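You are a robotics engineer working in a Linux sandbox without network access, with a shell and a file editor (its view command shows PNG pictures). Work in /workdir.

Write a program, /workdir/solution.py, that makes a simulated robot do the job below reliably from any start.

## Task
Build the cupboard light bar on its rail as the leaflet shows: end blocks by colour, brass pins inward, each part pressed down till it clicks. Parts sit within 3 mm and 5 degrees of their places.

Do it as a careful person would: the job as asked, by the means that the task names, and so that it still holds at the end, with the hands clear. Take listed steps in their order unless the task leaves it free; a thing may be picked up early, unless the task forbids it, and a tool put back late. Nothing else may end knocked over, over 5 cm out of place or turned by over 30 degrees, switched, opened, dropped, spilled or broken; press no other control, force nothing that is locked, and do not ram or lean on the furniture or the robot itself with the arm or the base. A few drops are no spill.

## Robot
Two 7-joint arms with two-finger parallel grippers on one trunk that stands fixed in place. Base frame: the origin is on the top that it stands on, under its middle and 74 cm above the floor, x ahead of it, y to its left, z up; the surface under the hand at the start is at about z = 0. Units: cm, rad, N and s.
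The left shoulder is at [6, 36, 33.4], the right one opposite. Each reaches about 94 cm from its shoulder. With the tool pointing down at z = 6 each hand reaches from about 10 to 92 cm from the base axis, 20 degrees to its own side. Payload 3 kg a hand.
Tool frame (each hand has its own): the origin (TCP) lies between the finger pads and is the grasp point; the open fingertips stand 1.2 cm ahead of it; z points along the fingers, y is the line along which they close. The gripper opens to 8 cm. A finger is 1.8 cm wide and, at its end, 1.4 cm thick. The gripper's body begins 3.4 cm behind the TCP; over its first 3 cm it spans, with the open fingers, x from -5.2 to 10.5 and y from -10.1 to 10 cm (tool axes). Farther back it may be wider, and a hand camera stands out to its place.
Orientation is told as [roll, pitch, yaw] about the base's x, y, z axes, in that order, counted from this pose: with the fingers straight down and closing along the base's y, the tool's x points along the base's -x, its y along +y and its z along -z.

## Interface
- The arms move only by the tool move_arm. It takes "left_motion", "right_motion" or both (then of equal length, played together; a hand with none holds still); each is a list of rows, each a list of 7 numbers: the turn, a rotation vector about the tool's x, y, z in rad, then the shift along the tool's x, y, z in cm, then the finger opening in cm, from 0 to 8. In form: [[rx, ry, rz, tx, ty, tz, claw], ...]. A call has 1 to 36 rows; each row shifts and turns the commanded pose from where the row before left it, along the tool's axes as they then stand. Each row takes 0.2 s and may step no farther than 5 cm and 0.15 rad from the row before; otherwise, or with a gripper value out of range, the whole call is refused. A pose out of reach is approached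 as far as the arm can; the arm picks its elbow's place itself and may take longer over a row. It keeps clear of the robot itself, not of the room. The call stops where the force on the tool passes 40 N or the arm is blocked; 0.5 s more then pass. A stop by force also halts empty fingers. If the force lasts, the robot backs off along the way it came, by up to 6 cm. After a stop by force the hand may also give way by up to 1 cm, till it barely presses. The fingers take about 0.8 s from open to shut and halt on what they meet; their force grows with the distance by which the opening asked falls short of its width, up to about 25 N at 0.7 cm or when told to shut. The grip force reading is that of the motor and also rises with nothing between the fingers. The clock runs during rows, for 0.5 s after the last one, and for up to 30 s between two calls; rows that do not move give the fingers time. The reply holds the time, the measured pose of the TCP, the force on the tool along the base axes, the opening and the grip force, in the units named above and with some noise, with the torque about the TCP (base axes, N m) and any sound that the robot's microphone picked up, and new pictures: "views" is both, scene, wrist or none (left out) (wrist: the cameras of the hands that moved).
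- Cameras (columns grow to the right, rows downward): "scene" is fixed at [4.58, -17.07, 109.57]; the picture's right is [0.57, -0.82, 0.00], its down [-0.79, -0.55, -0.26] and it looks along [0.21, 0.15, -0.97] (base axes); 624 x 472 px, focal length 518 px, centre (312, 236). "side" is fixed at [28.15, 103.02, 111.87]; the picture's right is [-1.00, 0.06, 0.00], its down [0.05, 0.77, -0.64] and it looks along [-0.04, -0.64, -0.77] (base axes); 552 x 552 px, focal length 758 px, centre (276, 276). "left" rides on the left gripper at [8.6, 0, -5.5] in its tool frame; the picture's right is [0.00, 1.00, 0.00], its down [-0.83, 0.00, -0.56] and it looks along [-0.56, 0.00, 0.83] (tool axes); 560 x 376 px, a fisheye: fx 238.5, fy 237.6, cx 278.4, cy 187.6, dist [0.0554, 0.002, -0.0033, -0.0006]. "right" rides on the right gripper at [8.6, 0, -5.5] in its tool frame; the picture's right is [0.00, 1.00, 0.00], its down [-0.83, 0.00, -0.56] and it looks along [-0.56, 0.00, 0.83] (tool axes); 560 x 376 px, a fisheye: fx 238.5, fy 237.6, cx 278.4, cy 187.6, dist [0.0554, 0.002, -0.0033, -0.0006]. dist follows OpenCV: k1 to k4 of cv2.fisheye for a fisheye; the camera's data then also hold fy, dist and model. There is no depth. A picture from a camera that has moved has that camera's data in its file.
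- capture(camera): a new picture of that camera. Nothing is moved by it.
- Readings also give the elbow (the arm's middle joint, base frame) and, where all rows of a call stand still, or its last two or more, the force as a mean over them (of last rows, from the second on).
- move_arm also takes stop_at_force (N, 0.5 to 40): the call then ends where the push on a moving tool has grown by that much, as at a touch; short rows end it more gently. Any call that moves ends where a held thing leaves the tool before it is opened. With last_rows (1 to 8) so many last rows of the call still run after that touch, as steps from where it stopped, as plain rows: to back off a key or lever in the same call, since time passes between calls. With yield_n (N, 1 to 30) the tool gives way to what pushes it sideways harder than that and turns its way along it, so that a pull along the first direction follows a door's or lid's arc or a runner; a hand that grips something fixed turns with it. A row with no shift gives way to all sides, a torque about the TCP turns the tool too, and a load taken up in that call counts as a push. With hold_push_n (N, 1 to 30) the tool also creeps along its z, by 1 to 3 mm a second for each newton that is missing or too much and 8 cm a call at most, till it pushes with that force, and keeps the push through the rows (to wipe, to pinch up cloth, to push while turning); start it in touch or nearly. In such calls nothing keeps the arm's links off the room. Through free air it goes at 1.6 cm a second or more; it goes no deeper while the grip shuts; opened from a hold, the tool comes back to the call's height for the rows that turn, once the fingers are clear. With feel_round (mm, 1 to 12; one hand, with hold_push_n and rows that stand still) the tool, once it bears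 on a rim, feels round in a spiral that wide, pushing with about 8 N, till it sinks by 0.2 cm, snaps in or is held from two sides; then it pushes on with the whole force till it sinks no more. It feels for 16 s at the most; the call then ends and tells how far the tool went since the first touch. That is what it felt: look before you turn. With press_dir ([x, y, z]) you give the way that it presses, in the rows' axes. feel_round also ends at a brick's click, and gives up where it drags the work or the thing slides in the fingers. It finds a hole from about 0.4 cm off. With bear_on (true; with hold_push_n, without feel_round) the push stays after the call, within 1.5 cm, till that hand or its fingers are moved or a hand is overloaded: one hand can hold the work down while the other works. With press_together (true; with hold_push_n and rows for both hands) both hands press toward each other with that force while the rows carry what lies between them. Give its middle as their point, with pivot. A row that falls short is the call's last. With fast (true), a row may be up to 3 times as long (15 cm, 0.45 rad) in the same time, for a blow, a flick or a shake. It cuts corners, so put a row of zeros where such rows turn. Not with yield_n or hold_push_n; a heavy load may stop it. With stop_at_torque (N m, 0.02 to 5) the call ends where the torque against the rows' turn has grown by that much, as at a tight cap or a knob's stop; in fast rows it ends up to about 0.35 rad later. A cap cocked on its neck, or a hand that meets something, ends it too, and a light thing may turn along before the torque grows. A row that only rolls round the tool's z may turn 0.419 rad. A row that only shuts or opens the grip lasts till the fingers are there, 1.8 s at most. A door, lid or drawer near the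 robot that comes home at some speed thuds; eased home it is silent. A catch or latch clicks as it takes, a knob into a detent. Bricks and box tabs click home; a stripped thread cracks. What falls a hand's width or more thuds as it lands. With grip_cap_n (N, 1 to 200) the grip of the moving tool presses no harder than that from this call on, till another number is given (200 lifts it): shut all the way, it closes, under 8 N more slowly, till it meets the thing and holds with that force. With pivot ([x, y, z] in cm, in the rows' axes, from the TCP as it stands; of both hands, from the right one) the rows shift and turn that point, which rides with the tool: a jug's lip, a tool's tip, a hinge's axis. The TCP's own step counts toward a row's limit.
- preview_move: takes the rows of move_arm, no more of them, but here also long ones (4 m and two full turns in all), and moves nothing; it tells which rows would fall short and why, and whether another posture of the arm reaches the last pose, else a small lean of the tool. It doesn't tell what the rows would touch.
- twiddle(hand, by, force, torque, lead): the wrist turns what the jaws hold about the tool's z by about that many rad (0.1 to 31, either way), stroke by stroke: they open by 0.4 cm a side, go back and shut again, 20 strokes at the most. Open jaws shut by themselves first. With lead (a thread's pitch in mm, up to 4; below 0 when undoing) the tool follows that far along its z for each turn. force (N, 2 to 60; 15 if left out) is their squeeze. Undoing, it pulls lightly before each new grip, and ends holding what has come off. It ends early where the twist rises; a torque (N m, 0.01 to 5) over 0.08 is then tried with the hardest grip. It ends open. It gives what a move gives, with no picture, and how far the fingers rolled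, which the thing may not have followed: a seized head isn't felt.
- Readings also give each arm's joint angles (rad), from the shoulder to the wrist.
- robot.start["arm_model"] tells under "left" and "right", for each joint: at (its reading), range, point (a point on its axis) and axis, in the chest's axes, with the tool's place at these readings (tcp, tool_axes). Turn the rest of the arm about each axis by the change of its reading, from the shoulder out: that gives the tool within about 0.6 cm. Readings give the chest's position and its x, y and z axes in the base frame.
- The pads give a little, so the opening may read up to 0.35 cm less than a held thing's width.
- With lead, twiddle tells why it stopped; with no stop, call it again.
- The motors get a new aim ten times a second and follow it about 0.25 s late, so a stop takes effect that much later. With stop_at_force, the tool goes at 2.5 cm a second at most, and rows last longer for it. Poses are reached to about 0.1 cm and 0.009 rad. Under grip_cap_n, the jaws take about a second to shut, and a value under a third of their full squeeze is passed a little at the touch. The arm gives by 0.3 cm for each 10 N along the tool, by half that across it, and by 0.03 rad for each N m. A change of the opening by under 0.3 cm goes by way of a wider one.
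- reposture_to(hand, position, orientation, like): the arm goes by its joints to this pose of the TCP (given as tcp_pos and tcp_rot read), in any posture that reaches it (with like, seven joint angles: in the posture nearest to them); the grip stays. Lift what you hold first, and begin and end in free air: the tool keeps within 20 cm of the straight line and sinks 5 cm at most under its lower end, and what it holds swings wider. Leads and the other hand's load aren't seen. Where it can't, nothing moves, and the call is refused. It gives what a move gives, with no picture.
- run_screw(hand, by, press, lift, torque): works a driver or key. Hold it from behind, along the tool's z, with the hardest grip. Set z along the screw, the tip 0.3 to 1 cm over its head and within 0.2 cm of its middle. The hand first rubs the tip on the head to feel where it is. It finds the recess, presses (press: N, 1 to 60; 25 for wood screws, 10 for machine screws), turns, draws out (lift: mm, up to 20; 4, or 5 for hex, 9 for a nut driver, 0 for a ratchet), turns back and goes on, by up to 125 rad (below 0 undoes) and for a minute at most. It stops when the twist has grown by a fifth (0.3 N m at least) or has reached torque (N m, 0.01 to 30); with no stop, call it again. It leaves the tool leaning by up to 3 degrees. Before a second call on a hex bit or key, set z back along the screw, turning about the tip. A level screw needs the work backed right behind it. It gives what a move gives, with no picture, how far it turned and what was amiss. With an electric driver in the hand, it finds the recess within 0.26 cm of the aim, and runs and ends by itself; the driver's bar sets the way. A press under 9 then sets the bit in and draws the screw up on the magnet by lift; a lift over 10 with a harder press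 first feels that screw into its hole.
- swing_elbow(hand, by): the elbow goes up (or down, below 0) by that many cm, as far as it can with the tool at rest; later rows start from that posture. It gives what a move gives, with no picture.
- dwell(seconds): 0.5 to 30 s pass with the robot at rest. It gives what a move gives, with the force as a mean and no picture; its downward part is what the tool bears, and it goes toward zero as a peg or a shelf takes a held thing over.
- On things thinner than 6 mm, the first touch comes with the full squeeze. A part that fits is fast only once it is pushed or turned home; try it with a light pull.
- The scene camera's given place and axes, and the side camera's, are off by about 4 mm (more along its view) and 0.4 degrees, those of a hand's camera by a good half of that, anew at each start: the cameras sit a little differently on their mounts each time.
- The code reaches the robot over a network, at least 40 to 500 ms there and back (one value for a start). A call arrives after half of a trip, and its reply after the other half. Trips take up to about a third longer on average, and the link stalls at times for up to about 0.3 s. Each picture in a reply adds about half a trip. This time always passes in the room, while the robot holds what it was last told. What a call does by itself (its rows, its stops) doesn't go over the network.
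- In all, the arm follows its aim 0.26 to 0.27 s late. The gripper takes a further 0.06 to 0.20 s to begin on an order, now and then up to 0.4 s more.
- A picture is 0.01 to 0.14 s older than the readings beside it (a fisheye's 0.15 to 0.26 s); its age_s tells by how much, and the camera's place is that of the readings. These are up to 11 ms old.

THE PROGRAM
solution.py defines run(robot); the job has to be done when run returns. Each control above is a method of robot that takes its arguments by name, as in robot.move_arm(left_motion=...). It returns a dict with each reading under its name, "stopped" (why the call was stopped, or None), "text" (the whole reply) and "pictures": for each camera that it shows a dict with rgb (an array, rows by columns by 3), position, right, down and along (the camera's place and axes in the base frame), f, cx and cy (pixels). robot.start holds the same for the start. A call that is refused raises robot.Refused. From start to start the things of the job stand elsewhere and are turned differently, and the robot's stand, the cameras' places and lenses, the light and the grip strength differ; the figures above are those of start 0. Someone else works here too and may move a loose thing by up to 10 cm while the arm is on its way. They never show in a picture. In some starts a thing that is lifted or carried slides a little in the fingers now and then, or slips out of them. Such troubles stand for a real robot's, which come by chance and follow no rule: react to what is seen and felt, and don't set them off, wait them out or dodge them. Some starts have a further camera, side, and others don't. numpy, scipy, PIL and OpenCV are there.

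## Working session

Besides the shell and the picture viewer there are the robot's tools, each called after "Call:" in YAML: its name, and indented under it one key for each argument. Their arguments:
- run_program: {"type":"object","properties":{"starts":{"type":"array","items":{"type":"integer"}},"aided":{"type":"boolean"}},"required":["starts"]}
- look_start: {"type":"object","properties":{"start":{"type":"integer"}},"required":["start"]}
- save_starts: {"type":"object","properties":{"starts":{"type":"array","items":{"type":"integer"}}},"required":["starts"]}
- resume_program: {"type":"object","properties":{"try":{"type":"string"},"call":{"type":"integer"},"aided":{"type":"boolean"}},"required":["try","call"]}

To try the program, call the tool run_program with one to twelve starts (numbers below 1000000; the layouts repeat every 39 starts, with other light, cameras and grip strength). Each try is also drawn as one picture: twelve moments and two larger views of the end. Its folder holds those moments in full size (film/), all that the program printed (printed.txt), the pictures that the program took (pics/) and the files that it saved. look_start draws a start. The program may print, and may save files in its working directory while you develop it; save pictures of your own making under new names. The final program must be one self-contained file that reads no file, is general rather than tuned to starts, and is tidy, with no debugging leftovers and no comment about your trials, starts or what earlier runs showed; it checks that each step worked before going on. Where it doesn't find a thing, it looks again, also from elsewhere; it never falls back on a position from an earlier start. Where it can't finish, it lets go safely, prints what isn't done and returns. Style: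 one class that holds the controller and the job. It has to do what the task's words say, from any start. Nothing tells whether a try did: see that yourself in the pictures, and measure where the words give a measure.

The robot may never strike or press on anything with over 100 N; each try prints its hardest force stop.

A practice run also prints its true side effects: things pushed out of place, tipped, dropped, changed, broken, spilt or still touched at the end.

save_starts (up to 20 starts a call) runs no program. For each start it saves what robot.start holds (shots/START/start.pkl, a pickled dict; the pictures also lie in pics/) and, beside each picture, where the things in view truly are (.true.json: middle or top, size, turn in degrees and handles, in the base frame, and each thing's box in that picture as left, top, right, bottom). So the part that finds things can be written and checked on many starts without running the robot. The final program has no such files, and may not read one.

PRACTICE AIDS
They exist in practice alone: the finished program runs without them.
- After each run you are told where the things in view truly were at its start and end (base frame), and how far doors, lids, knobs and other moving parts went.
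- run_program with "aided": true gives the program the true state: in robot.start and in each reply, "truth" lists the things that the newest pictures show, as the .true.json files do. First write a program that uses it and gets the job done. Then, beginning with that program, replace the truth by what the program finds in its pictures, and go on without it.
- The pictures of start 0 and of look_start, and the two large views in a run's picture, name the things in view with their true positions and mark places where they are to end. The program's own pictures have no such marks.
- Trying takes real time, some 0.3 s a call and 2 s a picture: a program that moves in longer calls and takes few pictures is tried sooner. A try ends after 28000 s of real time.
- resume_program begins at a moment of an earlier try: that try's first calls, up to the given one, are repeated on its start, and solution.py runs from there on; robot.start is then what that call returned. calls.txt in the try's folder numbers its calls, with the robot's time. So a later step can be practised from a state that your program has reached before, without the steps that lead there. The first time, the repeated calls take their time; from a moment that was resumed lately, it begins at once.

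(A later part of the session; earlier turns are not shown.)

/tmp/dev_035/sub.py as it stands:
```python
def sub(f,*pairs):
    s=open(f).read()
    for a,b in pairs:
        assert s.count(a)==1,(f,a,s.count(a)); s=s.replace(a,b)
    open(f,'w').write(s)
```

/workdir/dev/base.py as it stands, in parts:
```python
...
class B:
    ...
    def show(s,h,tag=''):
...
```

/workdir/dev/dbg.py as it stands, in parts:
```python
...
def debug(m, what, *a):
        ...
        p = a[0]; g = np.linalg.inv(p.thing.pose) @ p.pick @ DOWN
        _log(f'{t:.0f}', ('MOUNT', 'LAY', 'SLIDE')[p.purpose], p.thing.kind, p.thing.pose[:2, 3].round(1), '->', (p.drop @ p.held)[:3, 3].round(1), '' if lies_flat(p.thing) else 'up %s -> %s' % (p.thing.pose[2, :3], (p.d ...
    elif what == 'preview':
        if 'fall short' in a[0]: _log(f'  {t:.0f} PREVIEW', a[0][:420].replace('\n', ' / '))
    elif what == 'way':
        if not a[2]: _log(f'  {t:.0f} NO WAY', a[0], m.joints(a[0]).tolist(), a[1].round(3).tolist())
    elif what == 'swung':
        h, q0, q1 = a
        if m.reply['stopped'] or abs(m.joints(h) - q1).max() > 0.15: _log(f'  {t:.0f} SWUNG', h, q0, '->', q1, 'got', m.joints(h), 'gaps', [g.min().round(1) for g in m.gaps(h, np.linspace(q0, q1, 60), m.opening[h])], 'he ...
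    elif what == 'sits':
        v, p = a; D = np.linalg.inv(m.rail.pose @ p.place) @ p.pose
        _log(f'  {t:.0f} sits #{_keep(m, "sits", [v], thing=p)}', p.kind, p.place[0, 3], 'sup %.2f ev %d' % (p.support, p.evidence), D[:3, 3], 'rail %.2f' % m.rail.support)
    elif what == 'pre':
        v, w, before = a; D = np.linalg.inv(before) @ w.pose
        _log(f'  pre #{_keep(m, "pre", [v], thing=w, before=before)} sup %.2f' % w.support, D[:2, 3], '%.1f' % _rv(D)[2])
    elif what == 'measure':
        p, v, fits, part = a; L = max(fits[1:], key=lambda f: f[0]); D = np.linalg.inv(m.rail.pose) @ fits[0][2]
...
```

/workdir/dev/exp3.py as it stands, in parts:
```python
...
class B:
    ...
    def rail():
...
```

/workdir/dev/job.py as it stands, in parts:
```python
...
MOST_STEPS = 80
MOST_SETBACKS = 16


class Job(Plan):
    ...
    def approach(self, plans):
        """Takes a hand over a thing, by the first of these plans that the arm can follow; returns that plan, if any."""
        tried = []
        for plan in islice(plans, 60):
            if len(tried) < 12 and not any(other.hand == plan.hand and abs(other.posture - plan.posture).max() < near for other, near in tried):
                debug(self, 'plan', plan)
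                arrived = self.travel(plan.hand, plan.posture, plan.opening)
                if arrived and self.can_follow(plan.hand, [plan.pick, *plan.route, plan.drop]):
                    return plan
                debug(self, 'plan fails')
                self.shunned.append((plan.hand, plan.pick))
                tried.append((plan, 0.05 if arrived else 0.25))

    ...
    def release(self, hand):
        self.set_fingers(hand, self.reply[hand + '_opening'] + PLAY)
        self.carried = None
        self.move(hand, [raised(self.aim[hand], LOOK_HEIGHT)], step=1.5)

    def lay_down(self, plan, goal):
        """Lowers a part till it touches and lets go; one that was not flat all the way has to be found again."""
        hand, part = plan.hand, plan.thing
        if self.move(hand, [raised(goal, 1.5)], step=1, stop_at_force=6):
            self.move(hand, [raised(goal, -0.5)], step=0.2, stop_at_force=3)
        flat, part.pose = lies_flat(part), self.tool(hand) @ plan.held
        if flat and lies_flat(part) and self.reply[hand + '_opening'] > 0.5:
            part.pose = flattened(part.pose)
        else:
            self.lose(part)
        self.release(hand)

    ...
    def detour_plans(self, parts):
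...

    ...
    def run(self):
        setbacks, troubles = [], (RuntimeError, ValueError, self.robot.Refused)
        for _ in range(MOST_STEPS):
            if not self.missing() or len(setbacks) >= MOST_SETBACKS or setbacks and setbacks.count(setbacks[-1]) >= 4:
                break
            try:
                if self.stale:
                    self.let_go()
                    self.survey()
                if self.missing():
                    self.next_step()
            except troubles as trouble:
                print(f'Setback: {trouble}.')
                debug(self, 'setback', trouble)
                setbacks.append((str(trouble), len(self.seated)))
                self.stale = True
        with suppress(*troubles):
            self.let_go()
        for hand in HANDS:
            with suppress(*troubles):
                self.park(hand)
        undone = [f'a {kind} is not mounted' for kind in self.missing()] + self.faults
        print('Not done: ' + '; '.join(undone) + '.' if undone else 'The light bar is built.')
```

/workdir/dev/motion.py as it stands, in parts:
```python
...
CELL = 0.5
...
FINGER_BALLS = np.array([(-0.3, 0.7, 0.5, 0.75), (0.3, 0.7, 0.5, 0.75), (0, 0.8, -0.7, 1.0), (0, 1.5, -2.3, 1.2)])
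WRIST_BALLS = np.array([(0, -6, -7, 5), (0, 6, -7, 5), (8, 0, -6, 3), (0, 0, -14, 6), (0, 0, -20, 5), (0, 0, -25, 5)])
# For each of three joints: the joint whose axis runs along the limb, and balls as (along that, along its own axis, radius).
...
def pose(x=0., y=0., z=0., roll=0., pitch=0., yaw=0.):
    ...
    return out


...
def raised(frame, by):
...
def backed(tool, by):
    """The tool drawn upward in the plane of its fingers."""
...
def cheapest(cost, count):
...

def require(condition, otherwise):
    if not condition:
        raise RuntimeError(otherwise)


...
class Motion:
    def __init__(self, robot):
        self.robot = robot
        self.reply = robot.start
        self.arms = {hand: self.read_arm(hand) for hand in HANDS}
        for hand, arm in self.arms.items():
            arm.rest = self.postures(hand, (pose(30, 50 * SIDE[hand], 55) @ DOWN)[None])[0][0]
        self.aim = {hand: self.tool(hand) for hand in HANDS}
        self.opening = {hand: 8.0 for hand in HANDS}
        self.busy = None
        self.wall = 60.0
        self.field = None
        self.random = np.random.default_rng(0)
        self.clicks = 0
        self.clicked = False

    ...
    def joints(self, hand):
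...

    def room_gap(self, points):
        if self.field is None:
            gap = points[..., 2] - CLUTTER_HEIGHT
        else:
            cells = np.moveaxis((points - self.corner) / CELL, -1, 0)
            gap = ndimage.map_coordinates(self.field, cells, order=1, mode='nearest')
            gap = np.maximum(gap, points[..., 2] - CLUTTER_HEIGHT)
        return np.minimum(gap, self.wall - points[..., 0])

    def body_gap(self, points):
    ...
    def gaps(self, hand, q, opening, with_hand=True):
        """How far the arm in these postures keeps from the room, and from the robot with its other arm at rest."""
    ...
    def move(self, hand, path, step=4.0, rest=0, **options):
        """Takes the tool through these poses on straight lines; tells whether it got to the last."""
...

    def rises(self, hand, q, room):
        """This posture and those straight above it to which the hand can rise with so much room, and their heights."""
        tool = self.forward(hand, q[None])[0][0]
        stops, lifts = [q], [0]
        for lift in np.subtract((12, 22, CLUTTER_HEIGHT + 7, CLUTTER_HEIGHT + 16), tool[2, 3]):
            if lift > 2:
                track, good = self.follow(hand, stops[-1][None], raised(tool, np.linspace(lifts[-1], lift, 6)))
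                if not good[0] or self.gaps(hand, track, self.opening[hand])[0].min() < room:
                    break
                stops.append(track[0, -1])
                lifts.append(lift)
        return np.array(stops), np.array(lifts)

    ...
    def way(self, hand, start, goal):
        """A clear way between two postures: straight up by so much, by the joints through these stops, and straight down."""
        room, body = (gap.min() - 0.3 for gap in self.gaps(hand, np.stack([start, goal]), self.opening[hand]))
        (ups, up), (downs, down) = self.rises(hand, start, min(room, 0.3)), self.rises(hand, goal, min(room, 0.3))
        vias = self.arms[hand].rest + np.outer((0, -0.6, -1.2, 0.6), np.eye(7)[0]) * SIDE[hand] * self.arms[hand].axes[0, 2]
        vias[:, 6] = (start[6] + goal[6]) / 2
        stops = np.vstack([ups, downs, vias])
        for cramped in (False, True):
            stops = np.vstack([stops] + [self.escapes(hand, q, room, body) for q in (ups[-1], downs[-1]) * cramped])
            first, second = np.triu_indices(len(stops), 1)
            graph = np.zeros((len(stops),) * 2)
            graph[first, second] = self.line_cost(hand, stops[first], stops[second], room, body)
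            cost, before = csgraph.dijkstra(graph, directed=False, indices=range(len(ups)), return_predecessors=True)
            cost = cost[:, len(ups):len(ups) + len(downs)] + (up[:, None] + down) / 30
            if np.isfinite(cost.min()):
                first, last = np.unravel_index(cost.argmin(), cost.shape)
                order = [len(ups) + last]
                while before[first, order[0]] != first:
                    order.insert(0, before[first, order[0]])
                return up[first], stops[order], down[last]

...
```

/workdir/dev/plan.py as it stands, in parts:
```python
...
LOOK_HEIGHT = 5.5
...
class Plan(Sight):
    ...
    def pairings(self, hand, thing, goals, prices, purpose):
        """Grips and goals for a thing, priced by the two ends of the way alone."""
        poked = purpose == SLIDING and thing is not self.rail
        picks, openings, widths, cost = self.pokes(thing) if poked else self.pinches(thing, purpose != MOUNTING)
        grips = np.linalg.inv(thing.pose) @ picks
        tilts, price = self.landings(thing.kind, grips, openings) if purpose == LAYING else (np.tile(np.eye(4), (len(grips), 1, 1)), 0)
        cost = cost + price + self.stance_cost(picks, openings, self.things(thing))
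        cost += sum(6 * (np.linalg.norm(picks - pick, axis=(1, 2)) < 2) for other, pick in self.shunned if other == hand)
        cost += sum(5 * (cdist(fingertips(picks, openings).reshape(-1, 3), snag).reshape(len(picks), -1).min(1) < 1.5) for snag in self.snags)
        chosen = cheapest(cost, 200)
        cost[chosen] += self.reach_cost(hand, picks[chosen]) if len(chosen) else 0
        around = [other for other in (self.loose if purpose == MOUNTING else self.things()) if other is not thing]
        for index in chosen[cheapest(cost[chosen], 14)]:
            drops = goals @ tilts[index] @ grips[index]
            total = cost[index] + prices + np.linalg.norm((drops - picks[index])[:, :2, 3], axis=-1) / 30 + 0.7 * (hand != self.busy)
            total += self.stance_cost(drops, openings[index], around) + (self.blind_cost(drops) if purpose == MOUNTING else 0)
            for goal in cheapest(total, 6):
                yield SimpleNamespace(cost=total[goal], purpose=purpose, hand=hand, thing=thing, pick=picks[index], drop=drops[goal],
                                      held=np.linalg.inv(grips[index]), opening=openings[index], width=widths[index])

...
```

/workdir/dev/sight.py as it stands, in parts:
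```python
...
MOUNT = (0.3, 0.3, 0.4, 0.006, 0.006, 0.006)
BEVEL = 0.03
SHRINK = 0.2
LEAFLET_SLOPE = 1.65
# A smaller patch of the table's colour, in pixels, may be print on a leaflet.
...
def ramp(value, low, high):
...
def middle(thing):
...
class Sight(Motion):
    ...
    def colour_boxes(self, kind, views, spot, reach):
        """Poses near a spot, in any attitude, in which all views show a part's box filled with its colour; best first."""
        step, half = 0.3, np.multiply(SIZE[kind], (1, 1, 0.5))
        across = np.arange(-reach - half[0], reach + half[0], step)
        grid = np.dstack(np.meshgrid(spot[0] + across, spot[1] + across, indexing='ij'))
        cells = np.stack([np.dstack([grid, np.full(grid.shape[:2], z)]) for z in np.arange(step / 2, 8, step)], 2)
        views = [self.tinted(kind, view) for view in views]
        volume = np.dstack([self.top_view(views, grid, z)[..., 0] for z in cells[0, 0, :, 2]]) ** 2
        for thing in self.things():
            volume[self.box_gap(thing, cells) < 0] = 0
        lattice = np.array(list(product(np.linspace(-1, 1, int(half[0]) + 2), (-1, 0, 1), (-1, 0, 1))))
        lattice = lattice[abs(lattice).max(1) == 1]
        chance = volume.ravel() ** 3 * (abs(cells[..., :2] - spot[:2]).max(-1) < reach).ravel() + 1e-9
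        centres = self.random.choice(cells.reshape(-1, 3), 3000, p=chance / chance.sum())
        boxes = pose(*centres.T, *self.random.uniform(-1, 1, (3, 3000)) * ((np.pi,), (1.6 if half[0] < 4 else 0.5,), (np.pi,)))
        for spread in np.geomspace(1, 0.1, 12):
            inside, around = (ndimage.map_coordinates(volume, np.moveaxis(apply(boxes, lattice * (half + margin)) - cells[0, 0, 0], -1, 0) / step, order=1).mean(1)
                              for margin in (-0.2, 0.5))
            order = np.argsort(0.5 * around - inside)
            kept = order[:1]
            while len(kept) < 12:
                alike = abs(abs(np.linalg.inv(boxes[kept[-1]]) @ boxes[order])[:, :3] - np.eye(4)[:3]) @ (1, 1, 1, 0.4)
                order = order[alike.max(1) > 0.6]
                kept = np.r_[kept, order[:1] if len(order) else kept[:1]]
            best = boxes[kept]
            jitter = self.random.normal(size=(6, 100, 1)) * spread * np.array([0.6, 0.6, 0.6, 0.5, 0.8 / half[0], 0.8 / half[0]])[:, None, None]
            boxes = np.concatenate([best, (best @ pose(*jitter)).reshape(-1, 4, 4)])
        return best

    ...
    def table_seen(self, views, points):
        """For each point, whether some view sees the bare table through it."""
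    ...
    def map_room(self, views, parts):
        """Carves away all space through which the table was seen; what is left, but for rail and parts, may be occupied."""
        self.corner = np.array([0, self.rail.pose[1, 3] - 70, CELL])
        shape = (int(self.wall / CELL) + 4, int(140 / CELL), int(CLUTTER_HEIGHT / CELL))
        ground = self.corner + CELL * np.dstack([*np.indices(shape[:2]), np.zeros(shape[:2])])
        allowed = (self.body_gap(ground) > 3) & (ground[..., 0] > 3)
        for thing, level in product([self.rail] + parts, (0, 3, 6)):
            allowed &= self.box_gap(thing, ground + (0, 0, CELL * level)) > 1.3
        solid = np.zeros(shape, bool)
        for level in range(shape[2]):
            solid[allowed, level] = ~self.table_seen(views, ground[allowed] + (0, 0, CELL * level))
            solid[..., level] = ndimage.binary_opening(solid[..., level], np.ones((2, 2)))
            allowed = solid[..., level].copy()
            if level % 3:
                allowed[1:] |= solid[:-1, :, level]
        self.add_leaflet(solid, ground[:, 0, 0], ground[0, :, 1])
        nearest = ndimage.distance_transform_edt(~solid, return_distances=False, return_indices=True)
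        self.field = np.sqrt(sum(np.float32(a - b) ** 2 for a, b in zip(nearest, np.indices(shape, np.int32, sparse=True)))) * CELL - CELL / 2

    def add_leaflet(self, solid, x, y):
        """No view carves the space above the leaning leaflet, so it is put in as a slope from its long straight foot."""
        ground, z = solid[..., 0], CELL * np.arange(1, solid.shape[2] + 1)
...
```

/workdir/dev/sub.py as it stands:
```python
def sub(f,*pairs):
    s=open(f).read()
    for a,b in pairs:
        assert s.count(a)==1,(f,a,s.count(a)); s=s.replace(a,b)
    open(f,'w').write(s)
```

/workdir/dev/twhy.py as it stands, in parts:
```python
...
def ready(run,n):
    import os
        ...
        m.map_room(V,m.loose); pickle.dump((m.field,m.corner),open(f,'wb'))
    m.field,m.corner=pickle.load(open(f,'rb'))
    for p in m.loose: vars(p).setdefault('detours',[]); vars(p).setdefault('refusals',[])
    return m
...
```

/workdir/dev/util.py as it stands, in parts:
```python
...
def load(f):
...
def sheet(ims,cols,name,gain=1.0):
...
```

```bash
cd /workdir/dev; cat > ed.py <<'E'
from sub import sub
sub('motion.py',
("WRIST_BALLS = np.array([(0, -6, -7, 5),", "WRIST_BALLS = np.array([(0, 0, -1, 2.5), (0, -6, -7, 5),"),
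("        self.field = None\n", "        self.corner = None\n        self.field = None\n        self.first_field = None\n"),
("    def room_gap(self, points):\n", "    def room_gap(self, points, at_first=False):\n"),
("ndimage.map_coordinates(self.field, cells,", "ndimage.map_coordinates(self.first_field if at_first else self.field, cells,"),
("    def rises(self, hand, q, room):", "    def rises(self, hand, q, least):"),
("self.gaps(hand, track, self.opening[hand])[0].min() < room:", "(np.min(self.gaps(hand, track[0], self.opening[hand]), 1) < least).any():"),
("self.rises(hand, start, min(room, 0.3)), self.rises(hand, goal, min(room, 0.3))", "(self.rises(hand, q, np.minimum((room, body), (0.3, -0.3))) for q in (start, goal))"),
("def require(", '''def varied(cost, frames, count, price):
    """Like cheapest, but each choice raises the cost of the poses that are much like it."""
    cost, chosen = cost.copy(), []
    while len(chosen) < count and np.isfinite(cost).any():
        chosen.append(cost.argmin())
        cost += price * (np.linalg.norm((frames - frames[chosen[-1]]) * (1, 1, 1, 0.2), axis=(1, 2)) < 0.45)
        cost[chosen[-1]] = np.inf
    return np.array(chosen, int)


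def require('''))
sub('sight.py',
("        self.corner = np.array([0, self.rail.pose[1, 3] - 70, CELL])\n", "        first = self.field is None\n        if first:\n            self.corner = np.array([0, self.rail.pose[1, 3] - 70, CELL])\n"),
(" * CELL - CELL / 2\n", " * CELL - CELL / 2\n        if first:\n            self.first_field = self.field\n"),
("for z in cells[0, 0, :, 2]]) ** 2\n", "for z in cells[0, 0, :, 2]]) ** 2\n        volume *= ramp(self.room_gap(cells, at_first=True), -0.6, 0.8)\n"))
sub('plan.py',
("chosen = cheapest(cost, 200)", "chosen = varied(cost, picks, 200, 0.3)"),
("chosen[cheapest(cost[chosen], 14)]", "chosen[varied(cost[chosen], picks[chosen], 14, 1.5)]"))
sub('job.py',
("islice(plans, 60)", "islice(plans, 120)"),
("        self.move(hand, [raised(self.aim[hand], LOOK_HEIGHT)], step=1.5)\n\n    def lay_down", "        clear = backed(self.aim[hand], 2.5)\n        self.move(hand, [clear, raised(clear, LOOK_HEIGHT - 2.5)], step=1.5)\n\n    def lay_down"),
("step=0.2, stop_at_force=3)", "step=0.12, stop_at_force=3)"),
("MOST_SETBACKS = 16\n", "MOST_SETBACKS = 24\nMOST_REPEATS = 7\n"),
("setbacks.count(setbacks[-1]) >= 4", "setbacks.count(setbacks[-1]) >= MOST_REPEATS"))
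sub('twhy.py', ("    m.field,m.corner=pickle.load(open(f,'rb'))\n", "    m.field,m.corner=pickle.load(open(f,'rb')); m.first_field=m.field\n"))
sub('dbg.py', ("abs(m.joints(h) - q1).max() > 0.15", "abs(m.joints(h) - q1).max() > 0.7"))
E
python ed.py; cat > t1.py <<'E'
from twhy import *
for run,ns in (('042_start33',(10,21,28,36,48)),('042_start35',(6,))):
    m0=ready(run,1)
    for n in ns:
        m,V,d=load(run,n); m.field=m.first_field=m0.field; m.corner=m0.corner
        for p in m.lost:
            b=m.colour_boxes(p.kind,V,middle(p),14)[:,:3,3]
            print(run,n,p.kind,middle(p),'->',b[0],b[np.linalg.norm(b-b[0],axis=1)>4][:1])
m=ready('041_start31',36); p=[p for p in m.loose if p.kind=='link'][0]; t=time.time(); seen=[]
for x in islice(m.detour_plans([p]),120):
    if any(h==x.hand and abs(q-x.posture).max()<.25 for h,q in seen): continue
    seen.append((x.hand,x.posture)); show(x,t); m.opening[x.hand]=0; w=m.way(x.hand,m.arms[x.hand].rest,x.posture); print('      ',w and (w[0],len(w[1]),w[2]))
E
time python t1.py
```

```text
042_start33 10 power block [18.05 11.53  2.05] -> [ 3.9  -0.05  1.41] []
042_start33 10 lamp [37.3  19.46  1.36] -> [37.38 19.53  0.84] [[48.97 10.5   7.08]]
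042_start33 21 lamp [37.28 19.45  1.24] -> [48.51  5.92  6.54] [[48.77 10.64  6.19]]
042_start33 28 lamp [37.28 19.45  1.24] -> [37.45 19.47  0.84] [[51.32  5.7   6.45]]
042_start33 36 lamp [37.98 29.42  5.21] -> [37.35 30.26  1.47] [[51.19 15.71  7.1 ]]
042_start33 48 lamp [37.98 29.42  5.21] -> [37.31 30.17  1.46] [[51.74 15.35  6.65]]
042_start35 6 lamp [39.   62.84  1.29] -> [36.47 63.41  1.48] [[53.02 49.13  6.53]]
   SLIDE link [17. 30.] -> [18. 17.]  right cost 35.5 grip [-0.6  0.1  2.9] [-0.55  0.  ] [-0.55  0.  ] q [ 0.7  0.8  0.7  2.  -0.4  0.1 -0.6] 5.6s
       (np.int64(0), 2, np.float64(3.6063556834476316))
   SLIDE link [17. 30.] -> [18. 17.]  right cost 38.9 grip [-0.8 -0.3  2.9] [0.85 0.  ] [0.85 0.  ] q [1.3 0.7 0.  1.8 1.3 0.9 0.9] 5.7s
       (np.int64(0), 1, np.float64(3.6316714752832553))
   SLIDE link [17. 30.] -> [18. 17.]  left cost 40.7 grip [-0.8 -0.3  2.9] [0.85 0.  ] [0.85 0.  ] q [-1.3  1.1  1.3  2.9 -1.   1.6  0.8] 5.7s
       (np.int64(0), 1, np.float64(36.631671476268316))
real	0m18.136s
user	0m23.002s
sys	0m0.220s
```

```bash
cd /workdir/dev; cat > ed.py <<'E'
from sub import sub
sub('sight.py',
("        volume *= ramp(self.room_gap(cells, at_first=True), -0.6, 0.8)\n", "        volume *= ramp(np.minimum(self.room_gap(cells, at_first=True), self.body_gap(cells)), -0.6, 0.8)\n        volume[volume > 0.1] *= 1 - SEEN * self.table_seen(views, cells[volume > 0.1])\n"),
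("BEVEL = 0.03\n", "BEVEL = 0.03\nSEEN = 0.6\n"))
E
python ed.py; cat > t1.py <<'E'
from twhy import *
import sight,re,os
rng=np.random.default_rng(1); tot={0:[],0.6:[]}
for f in sorted(glob.glob('/workdir/runs/0[234]*_start*/*_tumb.pkl')):
    run=f.split('/')[3]; n=int(os.path.basename(f)[:3]); t=pickle.load(open(f,'rb'))['thing']
    if t.support<0.75 or run=='041_start33' and n>25 or run=='042_start35' and n>20 and t.kind!='lamp': continue
    nxt=[g for g in sorted(glob.glob(f'/workdir/runs/{run}/*_survey.pkl')) if int(os.path.basename(g)[:3])>n]
    if not nxt or not glob.glob(f'/workdir/runs/{run}/001_survey.pkl'): continue
    try:
        m0=ready(run,1); m,V,d=load(nxt[0])
    except Exception as e: print(run,n,e); continue
    m.field=m.first_field=m0.field; m.corner=m0.corner
    m.loose=[p for p in m.loose if np.linalg.norm(middle(p)-middle(t))>1]
    a=rng.uniform(0,6.3); out=[]
    for sight.SEEN in tot:
        b=m.colour_boxes(t.kind,V,middle(t)+5*np.array([np.cos(a),np.sin(a),0]),14)[:,:3,3]; e=np.linalg.norm((b[0]-middle(t))[:2]); tot[sight.SEEN].append(e); out.append(e)
    if max(out)>1: print(run,n,t.kind,middle(t),np.array(out),flush=True)
print({k:(len(v),(np.array(v)>2).sum()) for k,v in tot.items()})
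E
time python t1.py
```

```text
035_start10 3 lamp [37.41  3.73  0.7 ] [19.11 15.75]
035_start30 3 lamp [39.77  9.45  0.7 ] [11.75 11.9 ]
035_start6 18 lamp [39.24 46.36  3.27] [9.46 9.33]
035_start6 23 cover [44.77 63.76  1.15] [15.12  8.63]
035_start6 24 lamp [26.04 51.71  1.14] [ 8.62 12.32]
037_start30 62 cover [21.02  6.69  1.15] [18.38 18.17]
037_start30 80 cover [21.02  6.69  1.15] [18.23 18.88]
041_start28 47 cover [43.49 24.46  1.15] [19.97 12.34]
042_start33 30 lamp [37.28 19.45  1.26] [ 0.14 14.6 ]
042_start35 7 lamp [36.25 63.27  1.37] [ 0.31 20.42]
{0: (53, np.int64(8)), 0.6: (53, np.int64(10))}
real	2m20.187s
user	3m11.017s
sys	0m0.500s
```

```bash
cd /workdir/dev; cat > t2.py <<'E'
from twhy import *
import sight,os
sight.SEEN=0
ims=[]
orig=ndimage.map_coordinates; store={}
def mc(v,*a,**k):
    if 'mode' not in k: store['v']=v
    return orig(v,*a,**k)
ndimage.map_coordinates=mc
for run,n in (('035_start10',3),('035_start30',3),('035_start6',23),('037_start30',62),('041_start28',47),('042_start33',30),('042_start35',7),('042_start33',13)):
    t=pickle.load(open(glob.glob(f'/workdir/runs/{run}/{n:03d}_*')[0],'rb'))['thing']
    nxt=[g for g in sorted(glob.glob(f'/workdir/runs/{run}/*_survey.pkl')) if int(os.path.basename(g)[:3])>n]
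    m0=ready(run,1); m,V,d=load(nxt[0]); m.field=m.first_field=m0.field; m.corner=m0.corner
    m.loose=[p for p in m.loose if np.linalg.norm(middle(p)-middle(t))>1]
    b=m.colour_boxes(t.kind,V,middle(t),14); v=store['v']; print(run,t.kind,middle(t),b[0,:3,3])
    im=cv2.resize(np.dstack([v[...,:7].max(2),v[...,7:15].max(2),v[...,15:].max(2)])*255,(380,380),interpolation=0).astype(np.uint8)
    for bb in b[:1]:
        c=(bb[:2,3]-middle(t)[:2])/0.3*380/len(v)+190; cv2.circle(im,(int(c[1]),int(c[0])),4,(255,255,0),-1)
    ims.append(im)
util.sheet(ims,4,'a.png')
E
time python t2.py
```

```text
035_start10 lamp [37.41  3.73  0.7 ] [37.36  3.72  0.78]
035_start30 lamp [39.77  9.45  0.7 ] [51.25 12.22  6.08]
035_start6 cover [44.77 63.76  1.15] [52.01 49.96  6.18]
037_start30 cover [21.02  6.69  1.15] [21.14  6.72  1.97]
041_start28 cover [43.49 24.46  1.15] [51.4  17.06  6.67]
042_start33 lamp [37.28 19.45  1.26] [37.39 19.51  0.75]
042_start35 lamp [36.25 63.27  1.37] [36.44 63.52  1.55]
042_start33 lamp [37.28 19.45  1.24] [37.42 19.52  0.88]
real	0m16.209s
user	0m24.069s
sys	0m0.604s
```

View /workdir/dev/a.png

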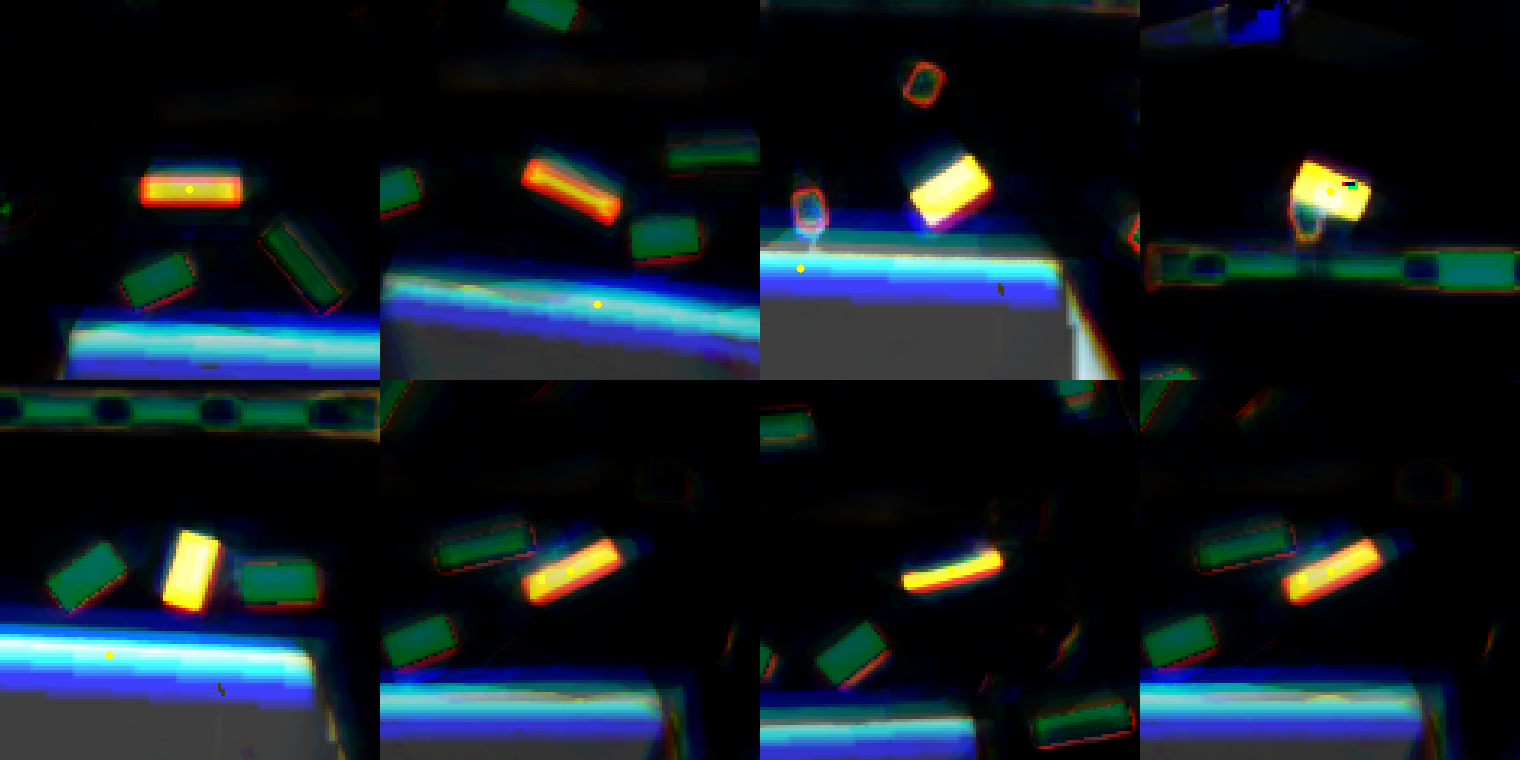

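```bash
cd /workdir/dev; cat > ed.py <<'E'
from sub import sub
sub('sight.py',
("        volume *= ramp(np.minimum(self.room_gap(cells, at_first=True), self.body_gap(cells)), -0.6, 0.8)\n        volume[volume > 0.1] *= 1 - SEEN * self.table_seen(views, cells[volume > 0.1])\n",
 "        clutter = np.minimum(self.room_gap(cells[:, :, :1], at_first=True), self.body_gap(cells[:, :, :1]))\n        volume *= 0.4 + 0.6 * ramp(clutter - 0.4 * cells[..., 2], -0.6, 0.2)\n"),
("SEEN = 0.6\n", ""),
('''filled with its colour; best first."""''', '''filled with its colour; best first.
        Colour counts less over the robot and over what has stood about from the first."""'''))
E
python ed.py; sed -i 's/tot={0:\[\],0.6:\[\]}/tot={0:[]}/' t1.py; time python t1.py
```

```text
035_start6 18 lamp [39.24 46.36  3.27] [8.55]
035_start6 24 lamp [26.04 51.71  1.14] [8.62]
037_start30 62 cover [21.02  6.69  1.15] [18.61]
037_start30 80 cover [21.02  6.69  1.15] [17.87]
{0: (53, np.int64(4))}
real	1m29.901s
user	2m17.998s
sys	0m2.191s
```

```bash
cd /workdir/dev; python build.py
```

```text
1799 lines
```

Call:
run_program:
  starts: [31,33,35,36,37,38,30,23]

```text
start 31: the program ran to its end; ended at 1298 s after 705 calls; force stops 0; side effects: none; picture: runs/043_start31/film.png
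truly, at the start (base frame, cm): light rail middle [28.0, 5.9, 0.6], turned -89.0 degrees; lamp module middle [41.8, 37.7, 1.1], turned 4.0 degrees; lamp module middle [36.3, 7.8, 1.1], turned -115.0 degrees; lamp module middle [17.1, 13.1, 1.1], turned 107.0 degrees; lamp module middle [39.5, -22.1, 1.1], turned 76.0 degrees; power block middle [31.4, 36.3, 1.1], turned 176.0 degrees; sensor block middle [17.9, -12.7, 1.1], turned 78.0 degrees; link piece middle [51.6, 36.5, 0.7], turned -83.0 degrees; link piece middle [16.8, 30.4, 0.7], turned 81.0 degrees; link piece middle [48.1, -22.9, 0.7], turned 150.0 degrees; link piece middle [56.8, -24.9, 0.7], turned 110.0 degrees; link piece middle [52.3, 42.7, 0.7], turned -79.0 degrees; opal cover middle [43.5, 30.2, 1.2], turned -166.0 degrees; opal cover middle [36.1, 20.7, 1.2], turned -7.0 degrees; opal cover middle [36.1, -6.1, 1.2], turned -88.0 degrees; opal cover middle [43.4, -9.3, 1.2], turned -110.0 degrees
truly, at the end (base frame, cm): light rail middle [27.9, 6.4, 0.6], turned -89.0 degrees; lamp module middle [28.2, -8.6, 1.6], turned -89.0 degrees; lamp module middle [27.7, 21.4, 1.6], turned -89.0 degrees; lamp module middle [27.8, 11.4, 1.6], turned 91.0 degrees; lamp module middle [28.0, 1.4, 1.6], turned 91.0 degrees; power block middle [27.5, 28.5, 1.6], turned -89.0 degrees; sensor block middle [28.4, -15.7, 1.6], turned -89.0 degrees; link piece middle [27.9, 6.4, 2.6], turned -89.0 degrees; link piece middle [27.6, 26.4, 2.6], turned 91.0 degrees; link piece middle [28.1, -3.6, 2.6], turned 91.0 degrees; link piece middle [28.3, -13.6, 2.6], turned -89.0 degrees; link piece middle [27.8, 16.4, 2.6], turned 91.0 degrees; opal cover middle [27.7, 21.4, 1.7], turned -88.0 degrees; opal cover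 middle [27.8, 11.4, 1.7], turned -89.0 degrees; opal cover middle [28.0, 1.4, 1.7], turned -89.0 degrees; opal cover middle [28.2, -8.6, 1.7], turned -89.0 degrees
Setback: the lamp is not where it was.
Setback: the lamp is not in the hand.
The cover did not click in at -15 cm along the rail.
The light bar is built.

start 33: the program ran to its end; ended at 857 s after 553 calls; force stops 0; side effects: none; picture: runs/043_start33/film.png
truly, at the start (base frame, cm): light rail middle [28.5, 5.5, 0.6], turned -90.0 degrees; lamp module middle [18.5, 1.7, 1.1], turned 148.0 degrees; lamp module middle [35.0, 10.8, 1.1], turned -77.0 degrees; lamp module middle [14.6, -9.2, 1.1], turned 105.0 degrees; lamp module middle [36.0, -8.8, 1.1], turned -92.0 degrees; power block middle [35.8, 31.4, 1.1], turned -127.0 degrees; sensor block middle [42.3, -21.7, 1.1], turned -109.0 degrees; link piece middle [42.8, 20.2, 0.7], turned -146.0 degrees; link piece middle [43.7, 12.4, 0.7], turned -51.0 degrees; link piece middle [48.7, -24.7, 0.7], turned 37.0 degrees; link piece middle [35.9, -26.3, 0.7], turned -40.0 degrees; link piece middle [44.2, 33.9, 0.7], turned -16.0 degrees; opal cover middle [59.6, 39.7, 1.2], turned -38.0 degrees; opal cover middle [43.0, -8.3, 1.2], turned 8.0 degrees; opal cover middle [44.4, 4.3, 1.2], turned -69.0 degrees; opal cover middle [59.0, -21.9, 1.2], turned 64.0 degrees
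truly, at the end (base frame, cm): light rail middle [28.3, 5.0, 0.6], turned -90.0 degrees; lamp module middle [28.3, 0.0, 1.6], turned 90.0 degrees; lamp module middle [28.3, -10.0, 1.6], turned -90.0 degrees; lamp module middle [28.3, 10.0, 1.6], turned 90.0 degrees; lamp module middle [28.3, 20.0, 1.6], turned -90.0 degrees; power block middle [28.3, 27.1, 1.6], turned -90.0 degrees; sensor block middle [28.3, -17.1, 1.6], turned -90.0 degrees; link piece middle [28.3, 5.0, 2.6], turned 90.0 degrees; link piece middle [28.3, 15.0, 2.6], turned -90.0 degrees; link piece middle [28.3, -15.0, 2.6], turned 89.0 degrees; link piece middle [28.3, 25.0, 2.6], turned -90.0 degrees; link piece middle [28.3, -5.0, 2.6], turned -90.0 degrees; opal cover middle [28.3, 20.0, 1.7], turned 90.0 degrees; opal cover middle [28.3, 10.0, 1.7], turned 90.0 degrees; opal cover middle [28.3, 0.0, 1.7], turned -90.0 degrees; opal cover middle [28.3, -10.0, 1.7], turned 89.0 degrees
Setback: the sensor block is not in the hand.
The cover did not click in at 5 cm along the rail.
The cover did not click in at 5 cm along the rail.
The light bar is built.

start 35: the program ran to its end; ended at 1140 s after 599 calls; force stops 0; side effects: none; picture: runs/043_start35/film.png
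truly, at the start (base frame, cm): light rail middle [30.3, 46.8, 0.6], turned -92.0 degrees; lamp module middle [51.7, 76.3, 1.1], turned -80.0 degrees; lamp module middle [21.7, 44.2, 1.1], turned 96.0 degrees; lamp module middle [37.2, 42.2, 1.1], turned -94.0 degrees; lamp module middle [45.1, 24.6, 1.1], turned -83.0 degrees; power block middle [38.1, 76.2, 1.1], turned -94.0 degrees; sensor block middle [37.5, 15.1, 1.1], turned 57.0 degrees; link piece middle [14.1, 49.9, 0.7], turned -112.0 degrees; link piece middle [43.3, 65.1, 0.7], turned 62.0 degrees; link piece middle [58.4, 15.2, 0.7], turned -143.0 degrees; link piece middle [31.4, 14.3, 0.7], turned 149.0 degrees; link piece middle [16.8, 66.3, 0.7], turned -46.0 degrees; opal cover middle [15.2, 75.4, 1.2], turned 10.0 degrees; opal cover middle [44.6, 53.2, 1.2], turned -52.0 degrees; opal cover middle [44.6, 41.7, 1.2], turned -112.0 degrees; opal cover middle [45.0, 33.9, 1.2], turned 1.0 degrees
truly, at the end (base frame, cm): light rail middle [30.1, 47.2, 0.6], turned -91.0 degrees; lamp module middle [30.4, 62.2, 1.6], turned -91.0 degrees; lamp module middle [30.0, 42.2, 1.6], turned 89.0 degrees; lamp module middle [30.2, 52.2, 1.6], turned -91.0 degrees; lamp module middle [29.8, 32.2, 1.6], turned -91.0 degrees; power block middle [30.6, 69.3, 1.6], turned -91.0 degrees; sensor block middle [29.7, 25.1, 1.6], turned -91.0 degrees; link piece middle [30.1, 47.2, 2.6], turned -91.0 degrees; link piece middle [30.3, 57.2, 2.6], turned -91.0 degrees; link piece middle [29.7, 27.2, 2.6], turned 89.0 degrees; link piece middle [29.9, 37.2, 2.6], turned -91.0 degrees; link piece middle [30.5, 67.2, 2.6], turned -91.0 degrees; opal cover middle [30.4, 62.2, 1.7], turned 89.0 degrees; opal cover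 middle [30.2, 52.2, 1.7], turned -91.0 degrees; opal cover middle [30.0, 42.2, 1.7], turned 89.0 degrees; opal cover middle [29.8, 32.2, 1.7], turned 89.0 degrees
The cover did not click in at -5 cm along the rail.
The cover did not click in at -15 cm along the rail.
The cover did not click in at 5 cm along the rail.
The cover did not click in at -15 cm along the rail.
The cover did not click in at -15 cm along the rail.
The light bar is built.

start 36: the program ran to its end; ended at 934 s after 542 calls; force stops 0; side effects: none; picture: runs/043_start36/film.png
truly, at the start (base frame, cm): light rail middle [28.6, 4.9, 0.6], turned -91.0 degrees; lamp module middle [45.6, 26.7, 1.1], turned 130.0 degrees; lamp module middle [13.1, 5.8, 1.1], turned -160.0 degrees; lamp module middle [35.3, -0.3, 1.1], turned 104.0 degrees; lamp module middle [34.9, -15.6, 1.1], turned -91.0 degrees; power block middle [36.2, 34.0, 1.1], turned 135.0 degrees; sensor block middle [37.0, -25.7, 1.1], turned -88.0 degrees; link piece middle [15.7, 25.3, 0.7], turned 180.0 degrees; link piece middle [47.4, 34.7, 0.7], turned 95.0 degrees; link piece middle [48.4, -1.3, 0.7], turned -145.0 degrees; link piece middle [41.0, -15.4, 0.7], turned -25.0 degrees; link piece middle [35.9, 14.4, 0.7], turned -178.0 degrees; opal cover middle [44.2, 15.0, 1.2], turned 60.0 degrees; opal cover middle [43.5, 41.0, 1.2], turned 3.0 degrees; opal cover middle [43.3, 4.8, 1.2], turned -160.0 degrees; opal cover middle [42.9, -7.6, 1.2], turned -3.0 degrees
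truly, at the end (base frame, cm): light rail middle [28.5, 4.8, 0.6], turned -91.0 degrees; lamp module middle [28.4, -0.2, 1.6], turned 89.0 degrees; lamp module middle [28.5, 9.8, 1.6], turned 89.0 degrees; lamp module middle [28.7, 19.8, 1.6], turned 89.0 degrees; lamp module middle [28.3, -10.2, 1.6], turned -91.0 degrees; power block middle [28.7, 26.9, 1.6], turned -91.0 degrees; sensor block middle [28.2, -17.3, 1.6], turned -91.0 degrees; link piece middle [28.7, 24.8, 2.6], turned 89.0 degrees; link piece middle [28.6, 14.8, 2.6], turned 89.0 degrees; link piece middle [28.4, -5.2, 2.6], turned -90.0 degrees; link piece middle [28.2, -15.2, 2.6], turned -91.0 degrees; link piece middle [28.5, 4.8, 2.6], turned -91.0 degrees; opal cover middle [28.7, 19.8, 1.7], turned 90.0 degrees; opal cover middle [28.5, 9.8, 1.7], turned -91.0 degrees; opal cover middle [28.4, -0.2, 1.7], turned -91.0 degrees; opal cover middle [28.3, -10.2, 1.7], turned -91.0 degrees
Setback: the lamp is not where it was.
The cover did not click in at -5 cm along the rail.
The cover did not click in at -5 cm along the rail.
The light bar is built.

start 37: the program ran to its end; ended at 1383 s after 754 calls; force stops 0; side effects: none; picture: runs/043_start37/film.png
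truly, at the start (base frame, cm): light rail middle [28.5, 45.5, 0.6], turned -90.0 degrees; lamp module middle [52.6, 81.2, 1.1], turned 23.0 degrees; lamp module middle [38.5, 60.0, 1.1], turned 34.0 degrees; lamp module middle [35.0, 39.1, 1.1], turned -85.0 degrees; lamp module middle [36.7, 27.6, 1.1], turned -85.0 degrees; power block middle [41.4, 75.7, 1.1], turned -58.0 degrees; sensor block middle [26.0, 14.9, 1.1], turned -179.0 degrees; link piece middle [35.3, 51.8, 0.7], turned 174.0 degrees; link piece middle [16.7, 54.4, 0.7], turned 132.0 degrees; link piece middle [45.8, 46.4, 0.7], turned 54.0 degrees; link piece middle [40.2, 47.4, 0.7], turned -70.0 degrees; link piece middle [40.4, 70.0, 0.7], turned -107.0 degrees; opal cover middle [18.2, 68.6, 1.2], turned 110.0 degrees; opal cover middle [19.3, 45.5, 1.2], turned -51.0 degrees; opal cover middle [49.3, 16.3, 1.2], turned -161.0 degrees; opal cover middle [44.1, 31.9, 1.2], turned 65.0 degrees
truly, at the end (base frame, cm): light rail middle [28.4, 45.6, 0.6], turned -90.0 degrees; lamp module middle [28.5, 30.6, 1.6], turned 90.0 degrees; lamp module middle [28.4, 60.6, 1.6], turned 90.0 degrees; lamp module middle [28.4, 50.6, 1.6], turned -90.0 degrees; lamp module middle [28.4, 40.6, 1.6], turned -90.0 degrees; power block middle [28.4, 67.7, 1.6], turned -90.0 degrees; sensor block middle [28.5, 23.5, 1.6], turned -90.0 degrees; link piece middle [28.4, 45.6, 2.6], turned 90.0 degrees; link piece middle [28.4, 35.6, 2.6], turned 90.0 degrees; link piece middle [28.5, 25.6, 2.6], turned 90.0 degrees; link piece middle [28.4, 55.6, 2.6], turned -90.0 degrees; link piece middle [28.4, 65.6, 2.6], turned -90.0 degrees; opal cover middle [28.4, 60.6, 1.7], turned 90.0 degrees; opal cover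 middle [28.4, 50.6, 1.7], turned 90.0 degrees; opal cover middle [28.4, 40.6, 1.7], turned -90.0 degrees; opal cover middle [28.5, 30.6, 1.7], turned 91.0 degrees
Setback: the power block is not where it was.
The cover did not click in at 15 cm along the rail.
The light bar is built.

start 38: the program ran to its end; ended at 1145 s after 651 calls; force stops 0; side effects: none; picture: runs/043_start38/film.png
truly, at the start (base frame, cm): light rail middle [31.0, 7.8, 0.6], turned -90.0 degrees; lamp module middle [20.0, 13.2, 1.1], turned -102.0 degrees; lamp module middle [17.8, 24.3, 1.1], turned 14.0 degrees; lamp module middle [40.9, 1.1, 1.1], turned -132.0 degrees; lamp module middle [37.1, -13.4, 1.1], turned -80.0 degrees; power block middle [41.3, 32.3, 1.1], turned 83.0 degrees; sensor block middle [40.2, -24.3, 1.1], turned -36.0 degrees; link piece middle [51.3, 43.3, 0.7], turned -42.0 degrees; link piece middle [38.0, 41.2, 0.7], turned -14.0 degrees; link piece middle [26.9, -21.3, 0.7], turned -8.0 degrees; link piece middle [22.2, -9.1, 0.7], turned -15.0 degrees; link piece middle [23.5, 31.2, 0.7], turned 118.0 degrees; opal cover middle [41.3, 24.1, 1.2], turned -107.0 degrees; opal cover middle [41.5, 11.0, 1.2], turned -100.0 degrees; opal cover middle [56.9, -22.4, 1.2], turned 109.0 degrees; opal cover middle [43.0, -15.4, 1.2], turned -91.0 degrees
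truly, at the end (base frame, cm): light rail middle [31.0, 7.7, 0.6], turned -90.0 degrees; lamp module middle [31.0, 12.7, 1.6], turned -90.0 degrees; lamp module middle [31.1, 22.7, 1.6], turned -90.0 degrees; lamp module middle [31.0, 2.7, 1.6], turned -90.0 degrees; lamp module middle [31.0, -7.3, 1.6], turned -90.0 degrees; power block middle [31.1, 29.8, 1.6], turned -90.0 degrees; sensor block middle [31.0, -14.4, 1.6], turned -90.0 degrees; link piece middle [31.0, 7.7, 2.6], turned 89.0 degrees; link piece middle [31.1, 27.7, 2.6], turned -91.0 degrees; link piece middle [31.0, -2.3, 2.6], turned 90.0 degrees; link piece middle [31.0, -12.3, 2.6], turned -90.0 degrees; link piece middle [31.0, 17.7, 2.6], turned 90.0 degrees; opal cover middle [31.1, 22.7, 1.7], turned -90.0 degrees; opal cover middle [31.0, 12.7, 1.7], turned -90.0 degrees; opal cover middle [31.0, 2.7, 1.7], turned 90.0 degrees; opal cover middle [31.0, -7.3, 1.7], turned -91.0 degrees
Setback: the lamp is not where it was.
Setback: the link has shifted in the hand.
The cover did not click in at 15 cm along the rail.
The light bar is built.

start 30: the program ran to its end; ended at 1980 s after 974 calls; force stops 0; side effects: none; picture: runs/043_start30/film.png
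truly, at the start (base frame, cm): light rail middle [28.5, 15.5, 0.6], turned -90.0 degrees; lamp module middle [38.3, 52.2, 1.1], turned -5.0 degrees; lamp module middle [36.4, 23.8, 1.1], turned -87.0 degrees; lamp module middle [11.8, 19.5, 1.1], turned 78.0 degrees; lamp module middle [37.4, 10.3, 1.1], turned -104.0 degrees; power block middle [43.6, 44.8, 1.1], turned -146.0 degrees; sensor block middle [24.6, -15.4, 1.1], turned -101.0 degrees; link piece middle [53.4, 43.0, 0.7], turned 65.0 degrees; link piece middle [43.5, 2.2, 0.7], turned 13.0 degrees; link piece middle [20.2, -5.0, 0.7], turned 46.0 degrees; link piece middle [46.8, -16.1, 0.7], turned -83.0 degrees; link piece middle [15.8, 41.1, 0.7], turned -24.0 degrees; opal cover middle [44.6, 18.9, 1.2], turned -83.0 degrees; opal cover middle [37.3, 33.9, 1.2], turned 155.0 degrees; opal cover middle [21.1, 6.6, 1.2], turned -113.0 degrees; opal cover middle [40.1, -9.2, 1.2], turned 108.0 degrees
truly, at the end (base frame, cm): light rail middle [28.5, 15.9, 0.6], turned -90.0 degrees; lamp module middle [28.5, 30.9, 1.6], turned -90.0 degrees; lamp module middle [28.5, 10.9, 1.6], turned -90.0 degrees; lamp module middle [28.5, 20.9, 1.6], turned 90.0 degrees; lamp module middle [28.4, 0.9, 1.6], turned -90.0 degrees; power block middle [28.5, 38.0, 1.6], turned -90.0 degrees; sensor block middle [28.4, -6.2, 1.6], turned -91.0 degrees; link piece middle [28.5, 15.9, 2.6], turned 90.0 degrees; link piece middle [28.4, 5.9, 2.6], turned -90.0 degrees; link piece middle [28.4, -4.1, 2.6], turned 90.0 degrees; link piece middle [28.5, 25.9, 2.6], turned 90.0 degrees; link piece middle [28.5, 35.9, 2.6], turned -90.0 degrees; opal cover middle [28.5, 30.9, 1.7], turned -90.0 degrees; opal cover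 middle [28.5, 20.9, 1.7], turned 90.0 degrees; opal cover middle [28.5, 10.9, 1.7], turned -90.0 degrees; opal cover middle [28.4, 0.9, 1.7], turned 89.0 degrees
Setback: the link is not in the hand.
Setback: there is no way to the next part.
Setback: there is no way to the next part.
Setback: there is no way to the next part.
Setback: there is no way to the next part.
Setback: there is no way to the next part.
Setback: there is no way to the next part.
The cover did not click in at 15 cm along the rail.
The light bar is built.

start 23: the program ran to its end; ended at 1517 s after 873 calls; force stops 0; side effects: none; picture: runs/043_start23/film.png
truly, at the start (base frame, cm): light rail middle [19.6, 20.1, 0.6], turned -90.0 degrees; lamp module middle [46.4, 40.3, 1.1], turned -173.0 degrees; lamp module middle [27.1, 53.3, 1.1], turned 169.0 degrees; lamp module middle [27.1, 9.8, 1.1], turned -98.0 degrees; lamp module middle [25.0, -6.2, 1.1], turned -90.0 degrees; power block middle [36.7, 28.0, 1.1], turned -164.0 degrees; sensor block middle [35.2, -15.1, 1.1], turned 170.0 degrees; link piece middle [41.7, 48.1, 0.7], turned -112.0 degrees; link piece middle [29.6, 35.6, 0.7], turned -176.0 degrees; link piece middle [7.5, -11.4, 0.7], turned -134.0 degrees; link piece middle [33.5, -9.0, 0.7], turned -121.0 degrees; link piece middle [26.2, 43.3, 0.7], turned -16.0 degrees; opal cover middle [27.8, 26.5, 1.2], turned 22.0 degrees; opal cover middle [8.9, 24.3, 1.2], turned -1.0 degrees; opal cover middle [33.9, 6.8, 1.2], turned -109.0 degrees; opal cover middle [34.6, -3.0, 1.2], turned -176.0 degrees
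truly, at the end (base frame, cm): light rail middle [23.8, 19.8, 0.6], turned -104.0 degrees; lamp module middle [25.0, 24.6, 1.6], turned -104.0 degrees; lamp module middle [27.5, 34.3, 1.6], turned 76.0 degrees; lamp module middle [22.6, 14.9, 1.6], turned -104.0 degrees; lamp module middle [20.1, 5.2, 1.6], turned -104.0 degrees; power block middle [29.2, 41.2, 1.6], turned -104.0 degrees; sensor block middle [18.3, -1.6, 1.6], turned -104.0 degrees; link piece middle [28.7, 39.2, 2.6], turned -104.0 degrees; link piece middle [21.3, 10.1, 2.6], turned -104.0 degrees; link piece middle [26.3, 29.5, 2.6], turned -105.0 degrees; link piece middle [18.8, 0.4, 2.6], turned -104.0 degrees; link piece middle [23.8, 19.8, 2.6], turned -105.0 degrees; opal cover middle [27.5, 34.3, 1.7], turned 76.0 degrees; opal cover middle [25.0, 24.6, 1.7], turned 76.0 degrees; opal cover middle [22.6, 14.9, 1.7], turned -104.0 degrees; opal cover middle [20.1, 5.2, 1.7], turned -104.0 degrees
The cover did not click in at 5 cm along the rail.
The cover did not click in at 15 cm along the rail.
The cover did not click in at -5 cm along the rail.
The light bar is built.
```

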